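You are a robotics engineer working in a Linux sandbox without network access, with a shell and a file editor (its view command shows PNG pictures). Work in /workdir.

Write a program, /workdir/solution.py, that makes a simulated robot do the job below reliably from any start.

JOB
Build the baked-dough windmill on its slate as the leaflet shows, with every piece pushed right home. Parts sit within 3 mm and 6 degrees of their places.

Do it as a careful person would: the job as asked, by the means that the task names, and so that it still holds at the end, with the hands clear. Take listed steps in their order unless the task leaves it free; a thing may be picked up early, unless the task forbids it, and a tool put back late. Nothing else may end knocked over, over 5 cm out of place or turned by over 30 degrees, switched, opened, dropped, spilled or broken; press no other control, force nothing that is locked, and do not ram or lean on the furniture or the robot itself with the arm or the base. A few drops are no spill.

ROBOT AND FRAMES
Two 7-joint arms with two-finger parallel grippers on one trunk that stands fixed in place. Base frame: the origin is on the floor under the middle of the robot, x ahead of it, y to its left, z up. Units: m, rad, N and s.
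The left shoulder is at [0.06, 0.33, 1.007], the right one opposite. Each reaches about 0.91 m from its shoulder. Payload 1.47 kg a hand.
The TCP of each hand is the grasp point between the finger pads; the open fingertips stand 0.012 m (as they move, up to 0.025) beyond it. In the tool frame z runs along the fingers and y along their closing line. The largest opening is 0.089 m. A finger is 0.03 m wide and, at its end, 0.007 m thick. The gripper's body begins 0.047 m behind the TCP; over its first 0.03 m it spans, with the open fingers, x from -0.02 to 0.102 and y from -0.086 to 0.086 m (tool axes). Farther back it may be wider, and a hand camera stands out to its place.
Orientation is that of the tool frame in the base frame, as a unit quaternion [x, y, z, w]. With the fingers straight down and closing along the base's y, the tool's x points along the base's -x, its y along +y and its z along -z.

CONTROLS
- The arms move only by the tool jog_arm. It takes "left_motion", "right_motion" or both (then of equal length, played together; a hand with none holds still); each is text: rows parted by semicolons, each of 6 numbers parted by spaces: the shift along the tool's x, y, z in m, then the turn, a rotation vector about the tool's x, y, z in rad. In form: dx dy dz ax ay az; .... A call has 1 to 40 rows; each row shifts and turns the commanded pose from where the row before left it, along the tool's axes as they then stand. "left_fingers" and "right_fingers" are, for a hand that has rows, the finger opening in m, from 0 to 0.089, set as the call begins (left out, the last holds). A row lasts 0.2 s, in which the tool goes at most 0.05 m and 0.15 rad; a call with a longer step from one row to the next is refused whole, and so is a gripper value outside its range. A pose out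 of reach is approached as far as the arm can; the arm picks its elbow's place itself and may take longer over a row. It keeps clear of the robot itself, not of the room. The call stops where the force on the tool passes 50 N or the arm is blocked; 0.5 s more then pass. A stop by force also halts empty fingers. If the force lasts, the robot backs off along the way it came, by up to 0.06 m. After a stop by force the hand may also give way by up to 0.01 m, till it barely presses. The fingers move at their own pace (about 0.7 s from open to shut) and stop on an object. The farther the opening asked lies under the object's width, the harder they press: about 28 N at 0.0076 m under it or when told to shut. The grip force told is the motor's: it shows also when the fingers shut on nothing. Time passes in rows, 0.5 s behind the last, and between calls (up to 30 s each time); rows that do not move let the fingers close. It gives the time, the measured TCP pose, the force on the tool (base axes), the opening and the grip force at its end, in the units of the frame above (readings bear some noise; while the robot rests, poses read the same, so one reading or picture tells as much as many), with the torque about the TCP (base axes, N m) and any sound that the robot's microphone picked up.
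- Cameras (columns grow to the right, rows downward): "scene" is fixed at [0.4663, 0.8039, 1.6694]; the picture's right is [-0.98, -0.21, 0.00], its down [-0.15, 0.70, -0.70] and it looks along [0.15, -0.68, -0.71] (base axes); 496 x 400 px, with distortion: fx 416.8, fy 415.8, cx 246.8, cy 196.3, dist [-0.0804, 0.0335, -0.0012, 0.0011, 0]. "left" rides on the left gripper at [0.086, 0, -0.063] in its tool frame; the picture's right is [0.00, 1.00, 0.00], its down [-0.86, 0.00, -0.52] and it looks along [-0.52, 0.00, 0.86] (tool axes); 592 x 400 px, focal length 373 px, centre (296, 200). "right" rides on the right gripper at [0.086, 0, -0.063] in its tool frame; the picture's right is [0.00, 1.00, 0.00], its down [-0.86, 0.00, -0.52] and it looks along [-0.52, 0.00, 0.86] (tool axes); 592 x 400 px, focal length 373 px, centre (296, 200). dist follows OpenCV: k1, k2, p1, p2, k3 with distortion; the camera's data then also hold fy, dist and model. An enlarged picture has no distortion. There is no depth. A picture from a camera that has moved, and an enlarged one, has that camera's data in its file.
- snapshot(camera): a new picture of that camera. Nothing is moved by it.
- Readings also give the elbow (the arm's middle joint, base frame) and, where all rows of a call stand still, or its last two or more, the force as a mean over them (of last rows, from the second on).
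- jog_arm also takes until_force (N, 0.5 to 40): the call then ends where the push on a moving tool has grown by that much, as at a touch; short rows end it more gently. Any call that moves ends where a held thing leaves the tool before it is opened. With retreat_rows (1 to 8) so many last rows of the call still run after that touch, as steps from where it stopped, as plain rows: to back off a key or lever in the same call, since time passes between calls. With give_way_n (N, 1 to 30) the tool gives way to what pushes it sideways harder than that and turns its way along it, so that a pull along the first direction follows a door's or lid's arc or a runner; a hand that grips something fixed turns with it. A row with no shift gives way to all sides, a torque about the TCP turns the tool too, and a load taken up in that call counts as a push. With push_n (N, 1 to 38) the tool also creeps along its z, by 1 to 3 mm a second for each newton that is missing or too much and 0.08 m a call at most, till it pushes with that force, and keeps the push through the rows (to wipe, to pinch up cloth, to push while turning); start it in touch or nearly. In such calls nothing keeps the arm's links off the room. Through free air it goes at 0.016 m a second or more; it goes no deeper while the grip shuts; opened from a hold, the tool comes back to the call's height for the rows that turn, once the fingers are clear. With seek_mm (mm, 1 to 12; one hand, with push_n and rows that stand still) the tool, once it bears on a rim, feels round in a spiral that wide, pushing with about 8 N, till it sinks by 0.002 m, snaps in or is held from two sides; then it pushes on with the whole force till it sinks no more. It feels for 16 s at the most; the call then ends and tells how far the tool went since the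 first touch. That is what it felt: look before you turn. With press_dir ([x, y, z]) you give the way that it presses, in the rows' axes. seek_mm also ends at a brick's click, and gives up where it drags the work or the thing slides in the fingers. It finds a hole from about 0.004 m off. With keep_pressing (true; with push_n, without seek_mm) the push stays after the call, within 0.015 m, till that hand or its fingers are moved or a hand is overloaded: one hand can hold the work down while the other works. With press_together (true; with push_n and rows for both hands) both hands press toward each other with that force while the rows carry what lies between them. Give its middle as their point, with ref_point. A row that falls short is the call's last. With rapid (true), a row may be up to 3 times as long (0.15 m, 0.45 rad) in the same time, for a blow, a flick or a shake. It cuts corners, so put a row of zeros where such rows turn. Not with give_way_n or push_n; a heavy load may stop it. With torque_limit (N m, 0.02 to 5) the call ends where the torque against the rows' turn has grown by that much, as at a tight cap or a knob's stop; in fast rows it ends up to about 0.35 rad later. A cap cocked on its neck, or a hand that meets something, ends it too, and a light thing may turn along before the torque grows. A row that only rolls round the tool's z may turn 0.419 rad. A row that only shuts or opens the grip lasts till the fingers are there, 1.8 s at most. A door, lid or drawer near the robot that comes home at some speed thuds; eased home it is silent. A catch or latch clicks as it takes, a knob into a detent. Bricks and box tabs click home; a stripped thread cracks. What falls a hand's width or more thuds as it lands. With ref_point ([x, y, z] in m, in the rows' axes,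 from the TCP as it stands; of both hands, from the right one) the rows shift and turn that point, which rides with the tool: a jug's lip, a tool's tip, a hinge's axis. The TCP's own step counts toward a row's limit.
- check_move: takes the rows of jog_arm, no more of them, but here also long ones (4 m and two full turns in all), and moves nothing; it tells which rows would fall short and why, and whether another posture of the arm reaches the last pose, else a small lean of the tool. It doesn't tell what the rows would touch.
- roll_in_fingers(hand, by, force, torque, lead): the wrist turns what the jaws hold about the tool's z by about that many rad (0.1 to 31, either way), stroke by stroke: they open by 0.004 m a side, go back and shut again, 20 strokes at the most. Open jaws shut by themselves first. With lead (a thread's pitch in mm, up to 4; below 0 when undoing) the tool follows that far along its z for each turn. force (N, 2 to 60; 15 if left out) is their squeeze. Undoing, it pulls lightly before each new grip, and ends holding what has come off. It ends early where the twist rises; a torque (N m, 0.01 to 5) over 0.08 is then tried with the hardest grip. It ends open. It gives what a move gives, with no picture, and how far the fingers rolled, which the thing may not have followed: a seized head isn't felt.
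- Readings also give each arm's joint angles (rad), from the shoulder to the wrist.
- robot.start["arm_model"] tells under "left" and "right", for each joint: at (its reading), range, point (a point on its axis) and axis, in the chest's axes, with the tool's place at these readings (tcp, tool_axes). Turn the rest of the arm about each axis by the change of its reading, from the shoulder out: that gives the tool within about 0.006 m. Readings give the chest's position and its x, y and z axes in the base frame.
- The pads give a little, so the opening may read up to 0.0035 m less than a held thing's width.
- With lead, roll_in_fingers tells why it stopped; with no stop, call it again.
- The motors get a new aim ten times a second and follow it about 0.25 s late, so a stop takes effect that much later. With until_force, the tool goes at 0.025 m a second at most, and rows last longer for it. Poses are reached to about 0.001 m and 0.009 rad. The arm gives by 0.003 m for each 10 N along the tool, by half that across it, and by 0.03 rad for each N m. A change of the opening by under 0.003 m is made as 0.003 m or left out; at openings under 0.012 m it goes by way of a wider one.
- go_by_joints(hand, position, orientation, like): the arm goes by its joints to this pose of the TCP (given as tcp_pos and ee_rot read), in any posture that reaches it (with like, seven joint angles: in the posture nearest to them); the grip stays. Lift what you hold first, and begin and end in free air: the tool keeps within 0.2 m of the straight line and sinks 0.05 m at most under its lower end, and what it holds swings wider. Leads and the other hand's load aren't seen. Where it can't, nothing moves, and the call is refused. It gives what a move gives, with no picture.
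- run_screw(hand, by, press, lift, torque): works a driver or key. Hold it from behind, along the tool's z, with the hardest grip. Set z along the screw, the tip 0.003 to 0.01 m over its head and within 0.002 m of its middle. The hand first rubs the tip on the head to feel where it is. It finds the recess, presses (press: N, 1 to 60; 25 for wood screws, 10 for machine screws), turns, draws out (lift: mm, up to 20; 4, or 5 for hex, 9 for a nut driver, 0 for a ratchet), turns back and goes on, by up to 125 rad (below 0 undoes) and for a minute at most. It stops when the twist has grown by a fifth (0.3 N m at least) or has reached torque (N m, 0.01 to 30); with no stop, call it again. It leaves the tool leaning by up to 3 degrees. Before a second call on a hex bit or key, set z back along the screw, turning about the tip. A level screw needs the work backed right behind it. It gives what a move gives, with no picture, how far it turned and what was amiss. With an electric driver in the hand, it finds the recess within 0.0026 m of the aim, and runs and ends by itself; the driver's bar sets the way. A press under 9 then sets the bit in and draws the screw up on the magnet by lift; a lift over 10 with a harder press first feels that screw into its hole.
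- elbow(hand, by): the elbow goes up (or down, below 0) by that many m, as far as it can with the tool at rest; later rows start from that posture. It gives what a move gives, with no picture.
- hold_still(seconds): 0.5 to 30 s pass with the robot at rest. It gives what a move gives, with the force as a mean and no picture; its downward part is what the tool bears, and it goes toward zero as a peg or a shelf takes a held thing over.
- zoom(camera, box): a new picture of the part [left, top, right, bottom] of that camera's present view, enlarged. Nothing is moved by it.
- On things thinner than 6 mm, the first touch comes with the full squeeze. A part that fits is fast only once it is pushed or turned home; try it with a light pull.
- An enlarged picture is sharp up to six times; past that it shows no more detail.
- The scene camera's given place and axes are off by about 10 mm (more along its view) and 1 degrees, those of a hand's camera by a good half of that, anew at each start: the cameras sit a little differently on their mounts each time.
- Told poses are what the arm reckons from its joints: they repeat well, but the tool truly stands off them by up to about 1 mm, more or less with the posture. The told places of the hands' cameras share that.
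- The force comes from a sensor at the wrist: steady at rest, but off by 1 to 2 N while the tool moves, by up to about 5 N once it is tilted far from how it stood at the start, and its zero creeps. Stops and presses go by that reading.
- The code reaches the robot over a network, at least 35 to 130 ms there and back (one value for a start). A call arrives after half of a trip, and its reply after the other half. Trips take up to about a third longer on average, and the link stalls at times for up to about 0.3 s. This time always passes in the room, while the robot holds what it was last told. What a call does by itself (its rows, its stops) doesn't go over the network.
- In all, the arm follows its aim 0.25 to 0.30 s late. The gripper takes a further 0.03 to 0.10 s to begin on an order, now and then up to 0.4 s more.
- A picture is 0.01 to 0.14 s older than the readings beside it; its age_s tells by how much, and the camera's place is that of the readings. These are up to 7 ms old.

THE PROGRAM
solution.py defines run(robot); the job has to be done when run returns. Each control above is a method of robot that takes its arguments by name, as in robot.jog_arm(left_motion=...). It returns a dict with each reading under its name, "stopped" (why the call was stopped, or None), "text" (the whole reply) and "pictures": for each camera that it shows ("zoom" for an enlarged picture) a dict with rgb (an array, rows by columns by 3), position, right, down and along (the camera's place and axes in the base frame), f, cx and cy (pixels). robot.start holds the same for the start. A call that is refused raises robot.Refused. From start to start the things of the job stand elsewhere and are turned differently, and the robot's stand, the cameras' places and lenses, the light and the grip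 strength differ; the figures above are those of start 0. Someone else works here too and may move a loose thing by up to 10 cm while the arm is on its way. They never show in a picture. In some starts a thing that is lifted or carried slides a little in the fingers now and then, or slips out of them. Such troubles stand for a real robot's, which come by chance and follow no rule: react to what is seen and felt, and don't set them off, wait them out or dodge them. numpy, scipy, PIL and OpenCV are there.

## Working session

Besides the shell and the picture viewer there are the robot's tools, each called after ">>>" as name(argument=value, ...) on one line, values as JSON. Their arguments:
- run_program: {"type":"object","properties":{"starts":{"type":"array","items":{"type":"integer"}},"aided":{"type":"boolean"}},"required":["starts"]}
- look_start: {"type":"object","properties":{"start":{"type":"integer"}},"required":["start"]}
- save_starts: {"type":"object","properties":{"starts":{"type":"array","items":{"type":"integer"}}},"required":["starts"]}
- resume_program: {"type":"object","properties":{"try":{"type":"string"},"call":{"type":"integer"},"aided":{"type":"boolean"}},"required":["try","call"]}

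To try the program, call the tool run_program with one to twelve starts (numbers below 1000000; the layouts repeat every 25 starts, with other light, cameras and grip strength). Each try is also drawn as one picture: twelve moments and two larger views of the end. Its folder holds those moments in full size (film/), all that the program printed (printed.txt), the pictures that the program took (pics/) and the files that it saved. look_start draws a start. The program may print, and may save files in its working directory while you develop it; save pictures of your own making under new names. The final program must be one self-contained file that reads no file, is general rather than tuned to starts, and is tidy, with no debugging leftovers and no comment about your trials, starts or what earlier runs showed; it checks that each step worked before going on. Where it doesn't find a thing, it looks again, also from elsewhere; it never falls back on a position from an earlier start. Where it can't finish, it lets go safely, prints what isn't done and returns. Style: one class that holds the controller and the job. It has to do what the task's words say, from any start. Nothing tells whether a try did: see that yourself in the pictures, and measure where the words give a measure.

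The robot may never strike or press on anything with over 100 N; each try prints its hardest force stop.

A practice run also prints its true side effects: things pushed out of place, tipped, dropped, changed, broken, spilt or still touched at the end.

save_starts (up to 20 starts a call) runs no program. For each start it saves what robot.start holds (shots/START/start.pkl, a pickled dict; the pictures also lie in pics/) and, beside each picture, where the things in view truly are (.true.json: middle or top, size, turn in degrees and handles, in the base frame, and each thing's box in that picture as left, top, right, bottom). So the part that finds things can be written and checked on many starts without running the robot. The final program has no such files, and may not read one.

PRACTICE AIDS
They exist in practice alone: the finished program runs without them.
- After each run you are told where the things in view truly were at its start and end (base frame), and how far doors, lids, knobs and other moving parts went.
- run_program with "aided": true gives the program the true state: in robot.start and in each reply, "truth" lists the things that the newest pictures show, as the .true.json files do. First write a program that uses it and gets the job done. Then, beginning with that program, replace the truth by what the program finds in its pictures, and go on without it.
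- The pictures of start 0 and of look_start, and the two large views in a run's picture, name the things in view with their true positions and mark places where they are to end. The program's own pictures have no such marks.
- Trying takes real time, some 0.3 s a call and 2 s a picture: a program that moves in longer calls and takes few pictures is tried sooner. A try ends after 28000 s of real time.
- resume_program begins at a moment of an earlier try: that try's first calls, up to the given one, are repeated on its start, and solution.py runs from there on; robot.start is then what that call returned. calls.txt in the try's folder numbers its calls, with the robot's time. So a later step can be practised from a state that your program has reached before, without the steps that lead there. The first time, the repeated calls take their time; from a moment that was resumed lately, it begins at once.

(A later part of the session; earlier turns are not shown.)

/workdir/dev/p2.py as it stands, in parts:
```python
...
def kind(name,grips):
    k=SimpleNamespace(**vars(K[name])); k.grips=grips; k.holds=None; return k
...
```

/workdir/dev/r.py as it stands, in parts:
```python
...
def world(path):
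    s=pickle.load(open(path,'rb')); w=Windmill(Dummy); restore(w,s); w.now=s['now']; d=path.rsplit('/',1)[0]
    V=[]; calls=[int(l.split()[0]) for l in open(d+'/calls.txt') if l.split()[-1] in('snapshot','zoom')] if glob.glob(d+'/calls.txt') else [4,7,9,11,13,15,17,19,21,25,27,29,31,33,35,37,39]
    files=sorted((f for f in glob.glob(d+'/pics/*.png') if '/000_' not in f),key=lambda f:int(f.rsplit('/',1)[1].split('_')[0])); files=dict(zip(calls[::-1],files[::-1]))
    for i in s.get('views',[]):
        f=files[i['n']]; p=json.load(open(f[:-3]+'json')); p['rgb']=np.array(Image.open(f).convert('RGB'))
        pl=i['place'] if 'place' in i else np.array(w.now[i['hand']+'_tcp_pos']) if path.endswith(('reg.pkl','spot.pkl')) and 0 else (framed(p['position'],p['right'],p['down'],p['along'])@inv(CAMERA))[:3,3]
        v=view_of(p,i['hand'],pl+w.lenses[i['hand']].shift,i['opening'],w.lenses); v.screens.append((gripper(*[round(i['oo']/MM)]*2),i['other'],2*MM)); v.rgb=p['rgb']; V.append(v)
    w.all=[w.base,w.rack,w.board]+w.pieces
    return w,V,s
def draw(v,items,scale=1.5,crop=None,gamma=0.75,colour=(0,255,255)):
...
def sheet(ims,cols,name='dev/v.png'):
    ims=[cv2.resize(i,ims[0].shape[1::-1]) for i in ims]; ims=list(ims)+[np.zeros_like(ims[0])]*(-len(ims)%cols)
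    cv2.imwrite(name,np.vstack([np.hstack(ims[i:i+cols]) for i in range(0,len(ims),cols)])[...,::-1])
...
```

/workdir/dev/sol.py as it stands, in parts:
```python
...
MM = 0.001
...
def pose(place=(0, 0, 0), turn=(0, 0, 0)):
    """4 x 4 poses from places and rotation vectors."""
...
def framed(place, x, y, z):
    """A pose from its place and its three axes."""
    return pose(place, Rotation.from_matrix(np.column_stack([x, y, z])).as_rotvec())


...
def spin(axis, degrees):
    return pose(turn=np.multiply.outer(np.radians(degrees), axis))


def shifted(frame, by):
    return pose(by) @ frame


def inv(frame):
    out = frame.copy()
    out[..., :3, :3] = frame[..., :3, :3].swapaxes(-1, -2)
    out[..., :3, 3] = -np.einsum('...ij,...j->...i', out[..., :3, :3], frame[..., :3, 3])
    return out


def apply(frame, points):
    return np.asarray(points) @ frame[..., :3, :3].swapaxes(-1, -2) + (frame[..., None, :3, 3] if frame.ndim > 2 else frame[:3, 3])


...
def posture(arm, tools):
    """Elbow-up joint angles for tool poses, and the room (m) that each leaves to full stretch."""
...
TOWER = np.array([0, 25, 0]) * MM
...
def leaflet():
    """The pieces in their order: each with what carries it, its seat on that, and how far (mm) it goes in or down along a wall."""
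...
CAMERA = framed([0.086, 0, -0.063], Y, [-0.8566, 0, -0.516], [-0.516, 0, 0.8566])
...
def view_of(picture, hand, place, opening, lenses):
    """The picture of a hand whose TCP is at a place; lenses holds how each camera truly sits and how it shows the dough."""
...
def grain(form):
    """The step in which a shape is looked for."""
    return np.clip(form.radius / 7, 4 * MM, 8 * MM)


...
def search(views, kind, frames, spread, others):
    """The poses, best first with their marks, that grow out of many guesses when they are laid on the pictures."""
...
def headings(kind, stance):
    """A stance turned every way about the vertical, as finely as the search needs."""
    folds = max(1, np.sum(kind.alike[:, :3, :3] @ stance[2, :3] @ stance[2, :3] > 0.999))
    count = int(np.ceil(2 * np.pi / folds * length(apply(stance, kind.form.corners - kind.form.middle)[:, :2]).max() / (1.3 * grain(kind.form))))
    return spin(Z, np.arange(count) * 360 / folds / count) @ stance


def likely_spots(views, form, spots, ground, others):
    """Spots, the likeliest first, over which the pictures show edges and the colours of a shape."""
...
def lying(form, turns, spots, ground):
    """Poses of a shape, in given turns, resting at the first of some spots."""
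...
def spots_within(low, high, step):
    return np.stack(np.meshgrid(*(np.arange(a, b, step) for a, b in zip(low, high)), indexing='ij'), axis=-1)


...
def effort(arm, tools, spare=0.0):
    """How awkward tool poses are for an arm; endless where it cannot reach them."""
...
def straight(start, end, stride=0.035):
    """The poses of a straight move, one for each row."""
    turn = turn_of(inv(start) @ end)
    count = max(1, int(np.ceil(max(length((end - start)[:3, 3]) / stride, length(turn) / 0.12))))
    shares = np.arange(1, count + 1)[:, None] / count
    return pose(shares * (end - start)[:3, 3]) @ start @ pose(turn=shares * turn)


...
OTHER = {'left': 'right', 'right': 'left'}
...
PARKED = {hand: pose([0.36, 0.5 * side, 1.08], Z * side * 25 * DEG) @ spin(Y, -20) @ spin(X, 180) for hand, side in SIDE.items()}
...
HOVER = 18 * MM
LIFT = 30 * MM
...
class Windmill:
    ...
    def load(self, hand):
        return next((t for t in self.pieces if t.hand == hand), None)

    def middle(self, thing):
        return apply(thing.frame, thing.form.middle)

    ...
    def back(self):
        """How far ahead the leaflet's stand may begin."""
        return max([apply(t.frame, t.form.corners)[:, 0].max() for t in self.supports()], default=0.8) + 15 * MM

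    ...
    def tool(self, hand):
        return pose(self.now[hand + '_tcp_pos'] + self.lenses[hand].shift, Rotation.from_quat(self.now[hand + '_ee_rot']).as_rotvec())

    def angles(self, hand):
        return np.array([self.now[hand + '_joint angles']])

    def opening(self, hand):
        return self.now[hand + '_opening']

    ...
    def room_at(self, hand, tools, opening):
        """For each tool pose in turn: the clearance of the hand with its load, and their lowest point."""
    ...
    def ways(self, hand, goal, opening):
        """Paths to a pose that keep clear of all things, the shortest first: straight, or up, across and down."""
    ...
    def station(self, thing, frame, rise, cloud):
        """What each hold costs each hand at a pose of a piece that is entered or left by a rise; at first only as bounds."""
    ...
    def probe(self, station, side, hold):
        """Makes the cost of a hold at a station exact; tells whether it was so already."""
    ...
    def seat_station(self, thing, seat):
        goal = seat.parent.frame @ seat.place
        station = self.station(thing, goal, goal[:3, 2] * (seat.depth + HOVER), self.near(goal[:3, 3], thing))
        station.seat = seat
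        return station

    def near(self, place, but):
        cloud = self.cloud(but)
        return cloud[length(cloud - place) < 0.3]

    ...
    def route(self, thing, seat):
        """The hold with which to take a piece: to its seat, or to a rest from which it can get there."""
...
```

```bash
cd /workdir && sed -n '/MOUNT door wall/,$p' runs/025_start139/log.txt | cut -c1-190 | head -50; ls runs/025_start139/s008* runs/025_start139/s009*
```

```text
  86   217s  ==== MOUNT door wall real 391
  86   217s   route door wall left final 2.37 w 80 z src [0.25, 0.0, -0.97] dst [0.26, 0.0, -0.97] [0.5s]
  89   228s     spot door wall 0.67 moved [0.6 0.5] err [-0.3 -0.5  0.2] y90.2/-90 t0.1/0 [0.0s]
  91   233s     free  [571.1 366.8 809.1] F [0.3, 0.1, 0.3] M [-0.01, 0.06, 0.02]
  94   238s   picked None o 0.0775 F 4.0 [0.2s]
  96   244s    !! travel there is no way for the left hand
  96   244s   !! insert there is no way for the left hand
  96   244s   put_away door wall
  98   258s     watch ['left', 'right'] [ 0.3  0.9 -0.3] [0.4s]
 100   258s      reg2/8 mill 0.60 [ 0.2 -0.1  0.3][-0.   0.2  0. ] | door wall 0.56 [ 1.  -0.2 -1.2][ 0.1 -1.2 -0.2] err [ 0.1 -0.2  0.3] y90.6/-90 t0.7/1
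 100   258s      reg2/28 mill 0.61 [ 0.2 -0.1  0.3][-0.   0.2  0. ] | door wall 0.56 [ 0.9 -0.2 -1.1][ 0.1 -1.2 -0.2] err [ 0.1 -0.2  0.2] y90.5/-90 t0.7/1
 100   258s     short [-0.9  2.  29.9] [-0.7 -0.1  0.4] [6.  5.6] home [689.7  93.1 772.9] [0.4s]
 103   261s      reg2/t mill 0.56 [ 0.3 -0.2  0.2][-0.   0.2 -0. ] | door wall 0.55 [ 0.9 -0.2 -1.1][ 0.1 -1.3 -0.3] err [-0.3 -1.1  0.4] y90.2/-90 t0.1/1
 103   261s     short [-0.1 -0.1 15. ] [-0.1  0.1  0.1] [5.6 5.5] home [689.9  93.  772.8] [0.1s]
 105   265s     free  [689.7  92.1 817.5] F [0.8, -0.3, 3.7] M [0.04, 0.07, 0.04]
 105   265s     let go door wall [0.8, -0.3, 3.7] None [690.7  91.8 794.7]
 111   268s      reg4/8 mill 0.68 [ 0.3 -0.   0.3][ 0.2  0.3 -0. ] | door wall 0.66 [ 0.3 -0.4 -0.1][-0.4 -0.1  0.1] err [ 0.2 -0.5  0.3] y-89.7/-90 t0.4/0
 111   268s      reg4/28 mill 0.68 [ 0.3 -0.   0.3][ 0.2  0.3 -0. ] | door wall 0.65 [ 0.3 -0.4 -0.1][-0.4 -0.1  0.1] err [ 0.2 -0.5  0.3] y-89.8/-90 t0.4/0
 111   268s     VERIFIED door wall err [ 0.2 -0.5  0.4] y-89.9/-90 t0.0/0 local [-71.6 -69.7  21.4]
 111   268s   route door wall right final 2.45 w 80 z src [0.5, 0.0, -0.87] dst [0.5, 0.0, -0.87] [0.6s]
 114   284s     spot door wall 0.86 moved [0.3 1.1] err [-0.1 -0.5  0.3] y-90.0/-90 t1.1/0 [0.0s]
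 116   289s     free  [687.6  92.2 818.6] F [-0.3, -0.4, -0.3] M [0.06, -0.07, 0.03]
 119   294s   picked None o 0.0775 F 3.6 [0.2s]
 121   304s    !! travel there is no way for the right hand
 121   304s   !! insert there is no way for the right hand
 121   304s   put_away door wall
 123   320s     watch ['right', 'left'] [ 0.4 -0.9 -0.3] [0.4s]
 125   320s      reg2/8 mill 0.57 [-0.1  0.  -0.1][0.  0.1 0. ] | door wall 0.62 [ 1.2  0.  -0.4][ 0.2 -0.   0. ] err [ 0.7 -0.2  0.8] y90.1/-90 t0.3/0
 125   320s      reg2/28 mill 0.57 [-0.1  0.  -0.1][0.  0.1 0. ] | door wall 0.62 [ 1.2  0.  -0.4][ 0.2 -0.   0. ] err [ 0.7 -0.2  0.8] y90.1/-90 t0.3/0
 125   320s     short [ 1.1 -0.3 23.4] [-0.3 -0.1 -0. ] [5.7 6.2] home [688.8  93.4 773. ] [0.4s]
 127   325s     free  [687.4  93.  818.7] F [-0.6, -1.6, 3.5] M [0.04, -0.06, 0.03]
 127   325s     let go door wall [-0.6, -1.6, 3.5] None [690.4  93.8 794.9]
 133   329s      reg4/8 mill 0.70 [-0.1  0.2 -0. ][0.  0.1 0. ] | door wall 0.70 [ 0.1  0.1 -0.2][-0.2  0.6  0. ] err [-0.  -0.1  0.2] y-89.8/-90 t0.6/0
 133   329s      reg4/28 mill 0.70 [-0.1  0.2 -0. ][0.  0.1 0. ] | door wall 0.70 [ 0.1  0.1 -0.2][-0.2  0.6  0. ] err [-0.  -0.1  0.2] y-89.8/-90 t0.6/0
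 133   329s     VERIFIED door wall err [-0.  -0.1  0.4] y-89.9/-90 t0.0/0 local [-72.1 -69.9  21.4]
 133   329s   route door wall right final 2.57 w 80 z src [0.5, 0.0, -0.87] dst [0.5, 0.0, -0.87] [0.5s]
 136   346s     spot door wall 0.67 moved [0.3 0.3] err [ 0.2 -0.3  0.3] y-89.8/-90 t0.3/0 [0.0s]
 138   350s     free  [687.7  92.2 819.2] F [0.3, -0.5, -0.3] M [0.07, 0.0, 0.04]
 141   355s   picked None o 0.0775 F 4.4 [0.2s]
 144   369s    !! travel there is no way for the right hand
 144   369s   !! insert there is no way for the right hand
 144   369s   put_away door wall
 147   387s     watch ['right', 'left'] [-0.3 -0.8 -0.4] [0.4s]
 149   387s      reg2/8 mill 0.57 [ 0.9  0.3 -0.3][ 0.  -0.2 -0.3] | door wall 0.66 [-1.1 -0.  -0.1][-0.5  1.2  0.3] err [-0.4 -1.1  0.5] y90.1/-90 t1.3/0
 149   387s      reg2/28 mill 0.57 [ 0.9  0.3 -0.4][ 0.  -0.2 -0.3] | door wall 0.66 [-1.1 -0.  -0. ][-0.5  1.2  0.3] err [-0.4 -1.2  0.5] y90.1/-90 t1.3/0
 149   387s     short [ 1.9  2.3 27.2] [-1.3  0.3  0. ] [5.7 6.6] home [690.1  93.5 773. ] [0.4s]
 152   390s      reg2/t mill 0.57 [ 1.   0.2 -0.6][ 0.  -0.2 -0.3] | door wall 0.66 [-1.2 -0.   0. ][-0.5  1.2  0.2] err [ 0.1 -0.6  0.6] y90.1/-90 t0.4/1
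 152   390s     short [-0.6  0.1 15.2] [-0.4 -0.  -0.1] [5.7 6.6] home [690.2  93.4 772.8] [0.1s]
 154   394s     free  [686.7  93.3 819.2] F [0.4, -0.2, 2.9] M [0.04, -0.02, 0.05]
 154   394s     let go door wall [0.4, -0.2, 2.9] None [689.8  94.2 794.7]
runs/025_start139/s0086_mount.pkl
runs/025_start139/s0086_reg.pkl
runs/025_start139/s0086_route.pkl
runs/025_start139/s0089_spot.pklls: cannot access 'runs/025_start139/s009*': No such file or directory
```

```bash
cd /workdir && sed -n '/MOUNT finial/,$p' runs/025_start146/log.txt | grep -v "  reg" | cut -c1-190 | head -70
```

```text
 420  1015s  ==== MOUNT finial real 1793
 420  1015s   seek finial
 428  1048s    hunt finial 0.58 [527.5 185.1 775.1]  [0.4s]
 428  1048s    hunt finial 0.58 [527.5 185.2 775.1]  [0.2s]
 428  1048s    hunt finial 0.58 [527.3 184.8 775.3]  [0.6s]
 428  1048s   route finial right final 1.33 w 17 z src [0.01, -0.0, -1.0] dst [-0.0, -0.0, -1.0] [0.6s]
 431  1064s     spot finial 0.71 moved [1.9 0.4]  [0.0s]
 433  1069s     free  [527.5 185.5 799.8] F [0.1, -0.4, 0.7] M [0.06, 0.01, 0.0]
 436  1074s   picked None o 0.016 F 10.4 [0.4s]
 437  1076s     STOP stopped in row 8 (right hand): the held thing left the tool; the commanded pose is now the measured one [569.7  93.  959.5] F [0.3, -0.6, 0.1] M [0.09, 0.07, -0.02]
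 437  1076s     TEXT ['heard: thud']
 437  1076s    !! travel the finial slipped out
 437  1076s   !! insert the finial slipped out
 437  1076s   seek finial
 444  1100s    hunt finial 0.1 [592.7  82.9 770.9]  [0.4s]
 444  1100s    hunt finial 0.15 [594.4  75.2 762.9]  [0.2s]
 444  1100s    hunt finial 0.14 [595.   83.6 771.2]  [0.4s]
 450  1120s    hunt finial 0.47 [604.6  68.4 763. ]  [0.5s]
 457  1144s    hunt finial 0.2 [600.7  69.2 769.8]  [0.3s]
 457  1144s    hunt finial 0.53 [605.1  66.8 761.1]  [0.2s]
 457  1144s    hunt finial 0.52 [605.1  66.8 761. ]  [0.5s]
 457  1144s   !! route the finial offers no hold that takes it to its seat
 457  1144s   seek finial
 464  1170s    hunt finial 0.19 [601.3  74.3 769.8]  [0.3s]
 464  1170s    hunt finial 0.47 [605.1  66.7 761.1]  [0.2s]
 464  1170s    hunt finial 0.49 [605.   66.7 761. ]  [0.5s]
 464  1170s   !! route the finial offers no hold that takes it to its seat
 464  1170s   seek finial
 471  1196s    hunt finial 0.23 [602.9  71.2 769.5]  [0.3s]
 471  1196s    hunt finial 0.51 [605.   66.6 760.9]  [0.2s]
 471  1196s    hunt finial 0.5 [604.9  66.7 760.9]  [0.5s]
 471  1196s   !! route the finial offers no hold that takes it to its seat
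 471  1196s   seek finial
 478  1222s    hunt finial 0.2 [601.2  74.3 770. ]  [0.3s]
 478  1222s    hunt finial 0.48 [604.9  66.6 760.5]  [0.2s]
 478  1222s    hunt finial 0.44 [604.9  66.3 759.7]  [0.5s]
 478  1222s   !! route the finial offers no hold that takes it to its seat
 478  1222s   seek finial
 485  1248s    hunt finial 0.2 [602.8  70.6 770.3]  [0.3s]
 485  1248s    hunt finial 0.53 [605.   66.7 760.4]  [0.2s]
 485  1248s    hunt finial 0.54 [605.1  66.7 760.5]  [0.5s]
 485  1248s   !! route the finial offers no hold that takes it to its seat
 485  1248s   seek finial
 492  1273s    hunt finial 0.19 [603.2  71.4 769.5]  [0.3s]
 492  1273s    hunt finial 0.51 [605.   66.5 760.9]  [0.1s]
 492  1273s    hunt finial 0.5 [604.8  66.6 760.6]  [0.5s]
 492  1273s   !! route the finial offers no hold that takes it to its seat
 492  1273s   seek finial
 499  1299s    hunt finial 0.21 [603.3  71.  769.5]  [0.3s]
 499  1299s    hunt finial 0.47 [605.3  66.4 760.9]  [0.2s]
 499  1299s    hunt finial 0.45 [605.2  66.3 760.2]  [0.5s]
 499  1299s   !! route the finial offers no hold that takes it to its seat
 499  1299s   seek finial
 506  1325s    hunt finial 0.21 [602.8  70.8 769.9]  [0.3s]
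 506  1325s    hunt finial 0.5 [605.   66.4 761. ]  [0.2s]
 506  1325s    hunt finial 0.47 [605.   66.5 760.9]  [0.5s]
 506  1325s   !! route the finial offers no hold that takes it to its seat
 506  1325s   seek finial
 513  1351s    hunt finial 0.22 [602.5  70.6 769.9]  [0.3s]
 513  1351s    hunt finial 0.49 [605.   66.3 760.7]  [0.2s]
 513  1351s    hunt finial 0.48 [605.   66.3 760.7]  [0.5s]
 513  1351s   !! route the finial offers no hold that takes it to its seat
 513  1351s  !! mount mounting the finial did not work
 515  1364s  END 15 real 2236
```

```bash
cd /workdir && cat > dev/w1.py <<'E'
from r import *
import glob
f=sorted(glob.glob('runs/025_start146/s04[5-6]*_hunt.pkl'))[-1]; print(f)
w,V,s=world(f); t=w.all[s['i']]
print(np.round(t.frame,3), w.base.frame[:3,3])
sheet([draw(v,[(t.form,t.frame,[])],1) for v in V],3)
E
python dev/w1.py; ls runs/025_start146/*route.pkl | tail -3
```

```text
runs/025_start146/s0464_hunt.pkl
[[ 0.1  0.8 -0.6  0.6]
 [ 0.1  0.6  0.8  0.1]
 [ 1.  -0.2 -0.   0.8]
 [ 0.   0.   0.   1. ]] [ 0.6 -0.1  0.8]
runs/025_start146/s0499_route.pkl
runs/025_start146/s0506_route.pkl
runs/025_start146/s0513_route.pkl
```

View /workdir/dev/v.png

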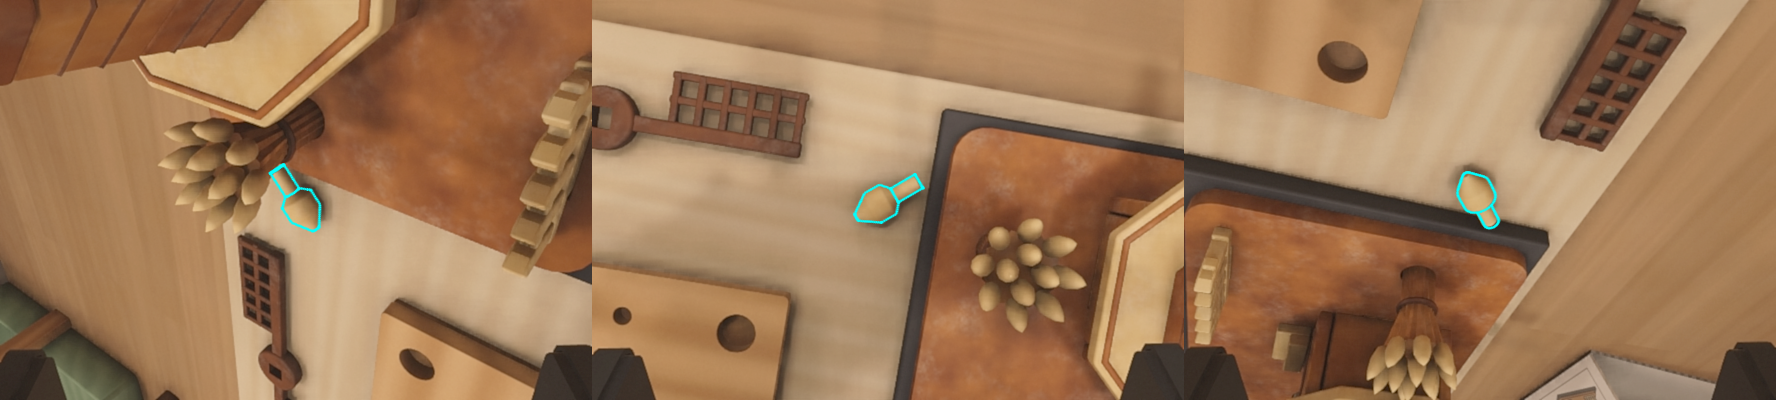

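```bash
cd /workdir && cat > dev/w2.py <<'E'
from r import *
np.set_printoptions(precision=2,suppress=True,linewidth=200)
w,V,s=world('runs/025_start146/s0464_route.pkl'); t=w.all[s['i']]
name,carrier,place,depth=leaflet()[len(w.built)-1]
seat=SimpleNamespace(parent=next(b for b in w.built if b.name==carrier),place=place,depth=depth*MM)
print(t.frame[:3,3]*1000,t.frame[:3,2], apply(t.frame,t.form.corners)[:,2].min())
src=w.station(t,t.frame,Z*LIFT,w.near(w.middle(t),t)); tg=w.seat_station(t,seat)
g=src.grips; print(len(g.tools),len(g.heads))
print('finite src',np.isfinite(src.least).sum(axis=1),'tg',np.isfinite(tg.least).sum(axis=1),'both',np.isfinite(src.least+tg.least).sum(axis=1))
for st in (src,tg):
  for side in (0,1):
    for h in range(len(g.tools)):
        while np.isfinite(st.least[side,h]) and not w.probe(st,side,h): pass
print('finite src',np.isfinite(src.least).sum(axis=1),'tg',np.isfinite(tg.least).sum(axis=1),'both',np.isfinite(src.least+tg.least).sum(axis=1))
for gi in range(len(g.heads)):
    k=g.group==gi
    print(gi,g.heads[gi][:3,2],g.heads[gi][:3,0],k.sum(),'src',src.least[:,k].min(axis=1),'tg',tg.least[:,k].min(axis=1),'both',(src.least+tg.least)[:,k].min(axis=1), 'gap',src.gaps[:,k].max()*1000)
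print(len(t.kind.stances),len(t.kind.steady),[x[2,:3] for x in t.kind.stances],[x[2,:3] for x in t.kind.steady])
E
python dev/w2.py
```

```text
[616.64  52.85 761.89] [-0.64  0.77 -0.05] 0.7521714449746202
160 14
finite src [2 1] tg [61 75] both [1 0]
finite src [1 1] tg [58 72] both [0 0]
0 [0. 0. 1.] [1. 0. 0.] 14 src [inf inf] tg [inf inf] both [inf inf] gap -63.90714
1 [0.26 0.   0.97] [ 0.97  0.   -0.26] 14 src [inf inf] tg [inf inf] both [inf inf] gap -88.61813
2 [0.26 0.   0.97] [-0.97  0.    0.26] 14 src [inf inf] tg [inf inf] both [inf inf] gap -11.980553
3 [0.5  0.   0.87] [ 0.87  0.   -0.5 ] 14 src [inf inf] tg [inf inf] both [inf inf] gap -64.880974
4 [0.5  0.   0.87] [-0.87  0.    0.5 ] 14 src [inf inf] tg [inf inf] both [inf inf] gap 9.74014
5 [0.71 0.   0.71] [ 0.71  0.   -0.71] 5 src [inf inf] tg [inf inf] both [inf inf] gap -21.38146
6 [0.71 0.   0.71] [-0.71  0.    0.71] 5 src [inf inf] tg [inf inf] both [inf inf] gap 5.619537
7 [ 0.71  0.   -0.71] [-0.71  0.   -0.71] 5 src [2.61 1.82] tg [inf inf] both [inf inf] gap 2.8649464
8 [ 0.71  0.   -0.71] [0.71 0.   0.71] 5 src [inf inf] tg [1.45 1.4 ] both [inf inf] gap -44.884075
9 [ 0.5   0.   -0.87] [-0.87  0.   -0.5 ] 14 src [inf inf] tg [0.48 0.46] both [inf inf] gap 9.042392
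10 [ 0.5   0.   -0.87] [0.87 0.   0.5 ] 14 src [inf inf] tg [0.39 0.45] both [inf inf] gap -86.23853
11 [ 0.26  0.   -0.97] [-0.97  0.   -0.26] 14 src [inf inf] tg [0.33 0.29] both [inf inf] gap -31.391375
12 [ 0.26  0.   -0.97] [0.97 0.   0.26] 14 src [inf inf] tg [0.18 0.19] both [inf inf] gap -100.45017
13 [ 0.  0. -1.] [-1.  0. -0.] 14 src [inf inf] tg [ inf 0.02] both [inf inf] gap -87.34062
3 1 [array([ 1., -0.,  0.]), array([0., 0., 1.]), array([ 0.,  0., -1.])] [array([0., 0., 1.])]
```

```bash
cd /workdir && for d in runs/02[2-5]_start*; do echo "$d: $(grep -h 'Trying' $d/printed.txt | sed 's/Trying again: the //' | sort | uniq -c | tr -s ' ' | tr '\n' ';' | cut -c1-330)"; done; cat dev/p1.py
```

```text
runs/022_start1:  4 axle or its seat does not look as it should.;
runs/022_start100:  4 Trying again: no hold takes the door wall to its seat.;
runs/022_start103:  1 dark sail slipped out.; 1 doorstep does not show where it was.; 1 doorstep does not sit right.; 4 hub cap or its seat does not look as it should.; 1 light sail does not show where it was.; 2 small storey slipped out.; 4 wheat sheaf does not show where it was.;
runs/022_start105:  1 Trying again: it found no way there; nothing moved.; 3 hub cap or its seat does not look as it should.; 4 wheat sheaf does not show where it was.;
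runs/022_start110:  4 hub cap or its seat does not look as it should.; 1 medium storey is not between the fingers.; 4 wheat sheaf does not show where it was.;
runs/022_start120:  4 Trying again: no hold takes the axle to its seat.; 4 Trying again: no hold takes the doorstep to its seat.; 5 flour sack does not go in.; 1 flour sack does not show where it was.; 1 flour sack is not between the fingers.; 1 picket fence does not sit right.; 3 picket fence is not to be seen.; 3 two-window wall or its seat does
runs/023_start102:  1 doorstep does not go in.; 1 doorstep does not show where it was.; 1 doorstep or its seat does not look as it should.;
runs/023_start104:  1 flour sack does not show where it was.; 4 hub cap or its seat does not look as it should.;
runs/023_start107:  2 right arm was held up on its way.;
runs/023_start108:  1 doorstep or its seat does not look as it should.;
runs/023_start109:  1 doorstep does not go in.; 1 hub cap does not go in.; 3 hub cap or its seat does not look as it should.;
runs/023_start112:  3 hub cap or its seat does not look as it should.;
runs/023_start115:  3 doorstep or its seat does not look as it should.;
runs/023_start117:  1 doorstep does not show where it was.; 1 flour sack does not show where it was.; 2 hub cap does not go in.; 2 hub cap or its seat does not look as it should.;
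runs/024_start125:  1 dark sail slipped out.; 1 door wall slipped out.; 1 one-window wall slipped out.;
runs/024_start126:  1 dark sail does not sit right.; 1 flour sack is not between the fingers.;
runs/024_start128:  1 axle does not sit right.;
runs/024_start130:  2 dark sail is not between the fingers.; 1 one-window wall slipped out.; 1 picket fence slipped out.; 1 small storey slipped out.;
runs/024_start131:  1 picket fence slipped out.; 3 roof slipped out.;
runs/024_start135:  1 axle is not between the fingers.;
runs/024_start136:  1 axle does not sit right.;
runs/024_start138: 
runs/025_start139:  4 Trying again: there is no way for the left hand.; 6 Trying again: there is no way for the right hand.;
runs/025_start141: 
runs/025_start143:  1 doorstep is not between the fingers.;
runs/025_start144:  1 hub cap does not sit right.; 1 hub cap is not between the fingers.;
runs/025_start145: 
runs/025_start146:  9 finial offers no hold that takes it to its seat.; 1 finial slipped out.;
runs/025_start147:  5 wheat sheaf is not between the fingers.;
runs/025_start148:  1 large storey slipped out.; 1 one-window wall does not go in.; 1 small storey slipped out.;
# offline planner test on saved layouts
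import sys,traceback,resource
from fake import *
import sol
_K=kit(); sol.kit=lambda:_K
exec(open('dev/hooks.py').read().split("def dump(")[0])
V='-v' in sys.argv
class Once(Exception): pass
def pr(x): raise Once(x)
sol.print=pr
def setup(st):
    r=Fake(int(st)%25); w=Windmill(r); s=pickle.load(open(f'dev/lay{st}.pkl','rb')); restore(w,s); r.arms=w.arms
    for h in HANDS: r.put(h,posture(w.arms[h],PARKED[h][None])[0])
    w.now=r.now
    w.look=lambda *a,**k:None; w.spot=lambda *a:None; w.seek=lambda t:None; w.register=lambda v,about,t,*a,**k:SimpleNamespace(moved=np.eye(4),frames=[x.frame for x in t],marks=[1]*(1+len(t)),start=t[0].frame); w.slides=lambda *a:[]; w.verify=lambda *a:None; w.base.mark=1
    for t in w.pieces: t.mark=1
    tr=w.travel
    def travel(h,g,o=None):
        try: tr(h,g,o)
        except RuntimeError:
            arm=w.arms[h]; q=posture(arm,g[None])[0]; print('FAIL',h,g[:3,3],g[:3,2],'q',q,'effort',effort(arm,g[None]),'apart',w.apart(h,q),'load',w.load(h) is not None, 'from',w.tool(h)[:3,3],w.tool(h)[:3,2])
            print('points',forward(arm,q)[1][0][3:])
            n=0
            for path in islice(w.ways(h,g,o),8):
                a=w.angles(h); rows=[]
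                for goal in path: a=follow(arm,follow(arm,a,goal[None]),goal[None]); rows.append(a[0])
                rows=np.array(rows); ok=at_ease(arm,rows,path); print(len(path),np.flatnonzero(~ok),np.flatnonzero(~w.apart(h,rows)),rows[~ok][:1],forward(arm,rows[~ok][:1])[1][:,5:] if (~ok).any() else '')
            raise
    w.travel=travel
    return r,w
if __name__=='__main__':
  for st in [a for a in sys.argv[1:] if a[0]!='-']:
    r,w=setup(st); print('=====',st,w.base.frame[:3,3],flush=True); out=[]
    route=w.route; watch=w.watch
    def rt(th,*a,**k):
        t=time.process_time(); p=route(th,*a,**k); out.append(f"{p.hand[0]}{'' if p.target.seat is a[0] else '-SLOT' if p.target.seat else '-REST'} {p.cost:.1f} w{p.width*1000:.0f} "+(f"{(p.start@p.tool)[:3,2]}>{(p.goal@p.tool)[:3,2]}" if V else '')+f"[{time.process_time()-t:.1f}]"); return p
    def wt(h,*a):
        e=watch(h,*a); out.append('2eyes' if len(e)==2 else 'ONE-EYE'); return e
    w.route=rt; w.watch=wt
    ra=w.route_aside
    def rta(th):
        p=ra(th); print('aside',th.name,p.hand,round(p.cost,1),apply(p.goal,th.form.middle).round(3).tolist(),'up',round(p.goal[2,2],1)); return p
    w.route_aside=rta; w.check_base=lambda:print('base',w.base.frame[:2,3].round(3).tolist(),round(w.askew(),1))
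    try: w.face_base()
    except Exception: traceback.print_exc()
    for name,carrier,seat,depth in leaflet()[:7 if '-7' in sys.argv else 99]:
        t=time.process_time(); r0=r.rows; out.clear()
        try: w.mount(name,carrier,seat,depth*MM)
        except Exception as e:
            out.append(f'FAILED {e}')
            if not isinstance(e,Once): traceback.print_exc()
            parent=next(t for t in w.built if t.name==carrier); th=min([t for t in w.pieces if t.name==name and not any(t is b for b in w.built)],key=lambda t:t.hand is None)
            th.frame=parent.frame@seat; th.hand=None; w.built.append(th)
            for h in HANDS: r.put(h,posture(w.arms[h],PARKED[h][None])[0])
            w.now=r.now
        out[:]=[o for o in out if o!='2eyes']; print(f'{name[:9]}:',' | '.join(out),f'cpu {time.process_time()-t:.0f}'*(time.process_time()-t>5),end='\n' if V else '; ',flush=True)
    print('rss',resource.getrusage(0).ru_maxrss//1000)
```

```bash
cd /workdir && cat > dev/w3.py <<'E'
from r import *
np.set_printoptions(precision=3,suppress=True,linewidth=200)
w,V,s=world('runs/025_start139/s0111_route.pkl'); t=w.all[s['i']]
name,carrier,place,depth=leaflet()[len(w.built)-1]
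seat=SimpleNamespace(parent=next(b for b in w.built if b.name==carrier),place=place,depth=depth*MM)
p=w.route(t,seat); h=p.hand; print(h,p.cost,p.tool[:3,3],(p.goal@p.tool)[:3,:3], w.back())
t.hand=h; t.grasp=inv(p.tool); t.width=p.width
def put(h,T):
    w.now[h+'_tcp_pos']=T[:3,3]-w.lenses[h].shift; w.now[h+'_ee_rot']=Rotation.from_matrix(T[:3,:3]).as_quat(); w.now[h+'_joint angles']=posture(w.arms[h],T[None])[0][0]
put(h,PARKED[h]); put(OTHER[h],PARKED[OTHER[h]]); w.now[h+'_opening']=.0775; t.frame=w.tool(h)@t.grasp
goal=shifted(p.goal,Z*(seat.depth+HOVER))@p.tool
print(goal[:3,3],effort(w.arms[h],goal[None]),list(w.room_at(h,[goal],None)))
shifts = np.array([(-back, 0, up) for up in (0, 0.03, 0.06, 0.1, 0.15, 0.2, 0.26) for back in (0, 0.05, 0.12)])
for sh in shifts:
    v=shifted(goal,sh); path=straight(goal,v,0.012); print(sh,effort(w.arms[h],v[None]),np.array([r for r,_ in w.room_at(h,path,None)])[:8]*1000,list(w.room_at(h,[v],None))[0][1])
print(len(list(islice(w.ways(h,goal,None),8))))
E
python dev/w3.py
```

```text
left 2.1226971290702803 [0.    0.001 0.044] [[ 0.966  0.002  0.259]
 [ 0.002 -1.     0.001]
 [ 0.259  0.    -0.966]] 0.8853625488281252
[0.748 0.022 0.845] [0.265] [(np.float64(-0.0016748353652068573), np.float64(0.7920000000000001))]
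[0. 0. 0.] [0.265] [-1.675] 0.7920000000000001
[-0.05  0.    0.  ] [0.063] [-4.097  4.147  4.125 10.335 18.   ] 0.7920000000000001
[-0.12  0.    0.  ] [0.077] [-2.882  4.138  6.735 16.265 18.    18.    18.    22.132] 0.7920000000000001
[0.   0.   0.03] [0.38] [-1.675 -1.581 -1.439] 0.8220000000000002
[-0.05  0.    0.03] [0.06] [-4.097  5.16  15.118 24.644 30.   ] 0.8220000000000002
[-0.12  0.    0.03] [0.073] [-3.956  4.143  8.685 15.94  21.432 30.    30.    30.   ] 0.8220000000000002
[0.   0.   0.06] [0.541] [-1.675 -1.509 -1.382  5.424 17.373] 0.8520000000000001
[-0.05  0.    0.06] [0.058] [-3.729 -0.454  6.788 13.985 21.093 28.254 30.   ] 0.8520000000000001
[-0.12  0.    0.06] [0.069] [-4.097  5.134 13.362 20.78  30.    30.    30.    30.   ] 0.8520000000000001
[0.  0.  0.1] [0.827] [-1.675 -1.581 -1.382  1.898 12.929 24.018 30.    30.   ] 0.8920000000000001
[-0.05  0.    0.1 ] [0.056] [-3.754 -4.097  0.532  5.58  13.458 21.79  30.    30.   ] 0.8920000000000001
[-0.12  0.    0.1 ] [0.066] [-3.939  2.328 10.874 19.446 28.017 30.    30.    30.   ] 0.8920000000000001
[0.   0.   0.15] [inf] [-1.675 -1.581 -1.382  3.607 15.066 26.566 30.    30.   ] 0.9420000000000002
[-0.05  0.    0.15] [0.053] [-3.939 -3.729 -3.611  0.954 10.966 21.638 30.    30.   ] 0.9420000000000002
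[-0.12  0.    0.15] [0.062] [-3.645 -0.622  6.614 13.649 20.691 27.75  30.    30.   ] 0.9420000000000002
[0.  0.  0.2] [inf] [-1.675 -1.581 -1.382  4.512 16.197 27.924 30.    30.   ] 0.9920000000000001
[-0.05  0.    0.2 ] [0.527] [-4.087 -3.64  -2.086  1.861 12.929 24.018 30.    30.   ] 0.9920000000000001
[-0.12  0.    0.2 ] [0.059] [-3.736 -2.715  3.499  9.48  16.336 26.336 30.    30.   ] 0.9920000000000001
[0.   0.   0.26] [inf] [-1.675 -1.581 -1.382  4.697 16.464 28.245 30.    30.   ] 1.0520000000000003
[-0.05  0.    0.26] [inf] [-3.823 -3.611 -0.491  2.634 13.895 25.162 30.    30.   ] 1.0520000000000003
[-0.12  0.    0.26] [0.056] [-3.754 -4.097  0.597  6.372 15.038 23.647 30.    30.   ] 1.0520000000000003
0
```

```bash
cd /workdir && grep -m 22 "hunt" runs/025_start139/log.txt | cut -c1-150; grep -h " hunt " runs/02[45]_start*/log.txt | awk '$1==39 || $1<46' | awk '{m=0; for(i=4;i<=NF;i++) if ($i ~ /^0\.[0-9]+$/) {m=$i; break}; if (m<0.4) print}' | cut -c1-130 | head -60
```

```text
  39    97s  hunt gallery deck 0.81 [ 699.9 -198.4  765.1] err [-0.   0.1  0.1] y0.1/-90 t0.1/0 [0.3s]
  39    97s  hunt dark sail 0.72 [821.  311.5 757.5]  [0.6s]
  39    97s  hunt roof 0.81 [ 574.7 -137.9  775.6] err [-0.2 -0.4 -0.4] y-0.0/0 t0.1/0 [0.4s]
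  39    97s  hunt large storey 0.65 [ 720.2 -333.4  772.3] err [0.4 0.  0.3] y0.4/-90 t0.4/0 [0.3s]
  39    97s  hunt medium storey 0.7 [ 576.4 -343.6  772.3] err [ 0.5 -0.1  0.3] y48.2/-132 t0.3/0 [0.3s]
  39    97s  hunt small storey 0.74 [ 575.  -250.5  772.5] err [ 0.1 -0.1  0.5] y0.2/-90 t0.3/0 [0.3s]
  39    97s  hunt light sail 0.66 [ 825.3 -268.   756.5]  [0.4s]
  39    97s  hunt two-window wall 0.69 [623.3 365.7 787.3] err [-0.6 -0.8  0.3] y90.2/-90 t0.3/0 [0.4s]
  39    97s  hunt door wall 0.53 [571.2 365.7 787.6] err [-0.6 -0.8  0.6] y90.3/-90 t0.4/0 [0.3s]
  39    97s  hunt one-window wall 0.43 [675.2 365.9 787.5] err [-0.6 -0.7  0.5] y90.3/-90 t0.2/0 [0.4s]
  39    97s  hunt one-window wall 0.34 [741.7  18.  804.1] err [  13.9 -348.6   17.1] y90.5/-90 t0.5/0 [0.3s]
  39    97s  hunt picket fence 0.58 [623.5 256.1 778.3] err [-0.4 -0.5  0.3] y90.2/-90 t0.1/0 [0.4s]
  39    97s  hunt picket fence 0.44 [675.3 255.9 778.7] err [-0.5 -0.7  0.7] y89.9/-90 t0.2/0 [0.3s]
  39    97s  hunt wheat sheaf 0.55 [694.4 186.6 788.9] err [-0.5  0.   0.9] y9.2/-173 t0.2/0 [0.4s]
  39    97s  hunt axle 0.65 [550.  -12.6 761.2]  [0.3s]
  39    97s  hunt hub cap 0.81 [622.7  51.4 757.3]  [0.4s]
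  39    97s  hunt flour sack 0.6 [551.3  83.9 774.3] err [-0.5 -0.7  1.3] y-10.4/111 t0.3/0 [0.3s]
  39    97s  hunt flour sack 0.51 [574.7 148.8 773.9] err [-0.2 -0.7  0.9] y-21.3/-90 t0.5/0 [0.2s]
  39    97s  hunt doorstep 0.76 [500.4 134.1 750.7] err [-0.5 -0.5  0.7] y90.2/91 t87.9/90 [0.7s]
  39    97s  hunt finial 0.45 [727.6 285.4 774.3]  [0.3s]
  39    98s  hunt picket fence 0.34 [676.4 155.4 777.8] err [-0.1  0.1 -0.2] y90.0/-90 t0.2/0 [0.2s]
  39    98s  hunt flour sack 0.39 [581.5  58.2 773.1] err [-0.9  0.9  0.1] y-16.5/-37 t0.5/0 [0.2s]
  39    98s  hunt finial 0.35 [728.8 185.1 773.8]  [0.4s]
  39    98s  hunt one-window wall 0.34 [727.3 365.5 787.2] err [-0.8 -0.5  0.2] y90.0/-90 t0.2/0 [0.3s]
  41   102s  hunt finial 0.38 [628.2 284.8 773.9]  [0.4s]
  39    97s  hunt one-window wall 0.34 [741.7  18.  804.1] err [  13.9 -348.6   17.1] y90.5/-90 t0.5/0 [0.3s]
  40    98s  hunt finial 0.36 [526.3 183.3 773.1]  [0.4s]
```

```bash
cd /workdir && head -5 runs/025_start145/log.txt | cut -c1-170; ls runs/025_start145/pics | head -12; ls runs/*/s0004_cal.pkl runs/*/s000[3-9]_cal.pkl | sort -u | wc -l; head -12 runs/025_start145/calls.txt
```

```text
   4    14s  base [0.6 0.1 0.8] err [-1.  22.7  0. ] y89.6/-90 t0.0/0 [0.6s]
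  10    29s  calibrated left [ 2.  -3.3  3.5] [ -4.5 -14.1  -7. ] [0.  0.  0.6] err [0.2 0.6 0. ] y89.9/-90 t0.0/0 [0.9s]
  27    72s  calibrated right [-5.8 -5.  -6. ] [-2.9 -2.2 -6.3] [0.4 0.1 0.9] err [0.2 0.6 0. ] y89.9/-90 t0.0/0 [0.9s]
  39   100s  hunt gallery deck 0.77 [ 567.3 -117.6  765.4] err [ 0.1 -0.1  0.4] y87.2/87 t0.3/0 [0.4s]
  39   100s  hunt dark sail 0.65 [672.  410.3 757.6]  [0.6s]
000_left.json
000_left.png
000_right.json
000_right.png
000_scene.json
000_scene.png
006_left.json
006_left.png
009_left.json
009_left.png
011_left.json
011_left.png
51
1 4.5 s go_by_joints
2 7.9 s go_by_joints
3 13.6 s jog_arm
4 13.6 s snapshot
5 19.2 s jog_arm
6 19.2 s snapshot
7 23.7 s jog_arm
8 23.8 s snapshot
9 28.6 s jog_arm
10 28.7 s snapshot
11 33.9 s jog_arm
12 33.9 s snapshot
```

```bash
cd /workdir && cat > dev/w4.py <<'E'
# offline find_base on all saved first pictures
from r import *
import os,re
np.set_printoptions(precision=2,suppress=True,linewidth=200)
def first_view(d):
    f=sorted(glob.glob(d+'/s00*_cal.pkl'))[0]; w,_,s=world(f)
    files=sorted((f for f in glob.glob(d+'/pics/*.png') if '/000_' not in f),key=lambda f:int(f.rsplit('/',1)[1].split('_')[0]))
    p=json.load(open(files[0][:-3]+'json')); p['rgb']=np.array(Image.open(files[0]).convert('RGB'))
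    pl=(framed(p['position'],p['right'],p['down'],p['along'])@inv(CAMERA))[:3,3]
    v=view_of(p,'left',pl,0.0887,w.lenses); v.rgb=p['rgb']
    return w,[v],s
if __name__=='__main__':
  ims=[]
  for d in sys.argv[1:]:
    w,views,s=first_view(d); kind,spread=w.base.kind,[8*MM,8*MM,10*MM,0.015,0.015,0.1]; target=(0.64,0.03)
    twins = [np.eye(4), spin(Z, 180), pose(2 * TOWER) @ spin(Z, 180), pose(2 * TOWER)]
    spots = spots_within(np.subtract(target, 0.25), np.add(target, 0.25), grain(kind.form)).reshape(-1, 2)
    frames = lying(kind.form, headings(kind, np.eye(4)), likely_spots(views, kind.form, spots, on_board, []), on_board)
    best = search(views, kind, frames, spread, [])[0][1]
    fits=[search(views, kind, (best @ twin)[None], spread, [])[0] for twin in twins]
    print(d,[(round(m,2),(f[:3,3]*1000).round().tolist(),round(np.degrees(np.arctan2(f[1,0],f[0,0])))) for m,f in fits])
    ims+=[draw(views[0],[(kind.form,w.base.frame,[])],1.5)]
  sheet(ims[:4],2)
E
python dev/w4.py runs/025_start145 runs/022_start120
```

```text
runs/025_start145 [(np.float64(0.21), [610.0, 183.0, 774.0], 90), (np.float64(0.21), [609.0, 179.0, 776.0], -90), (np.float64(0.08), [565.0, 190.0, 781.0], -86), (np.float64(0.06), [556.0, 183.0, 771.0], 88)]
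runs/022_start120 [(np.float64(0.22), [617.0, 165.0, 769.0], 90), (np.float64(0.21), [617.0, 167.0, 770.0], -90), (np.float64(0.07), [570.0, 164.0, 765.0], -88), (np.float64(0.06), [569.0, 170.0, 776.0], 91)]
```

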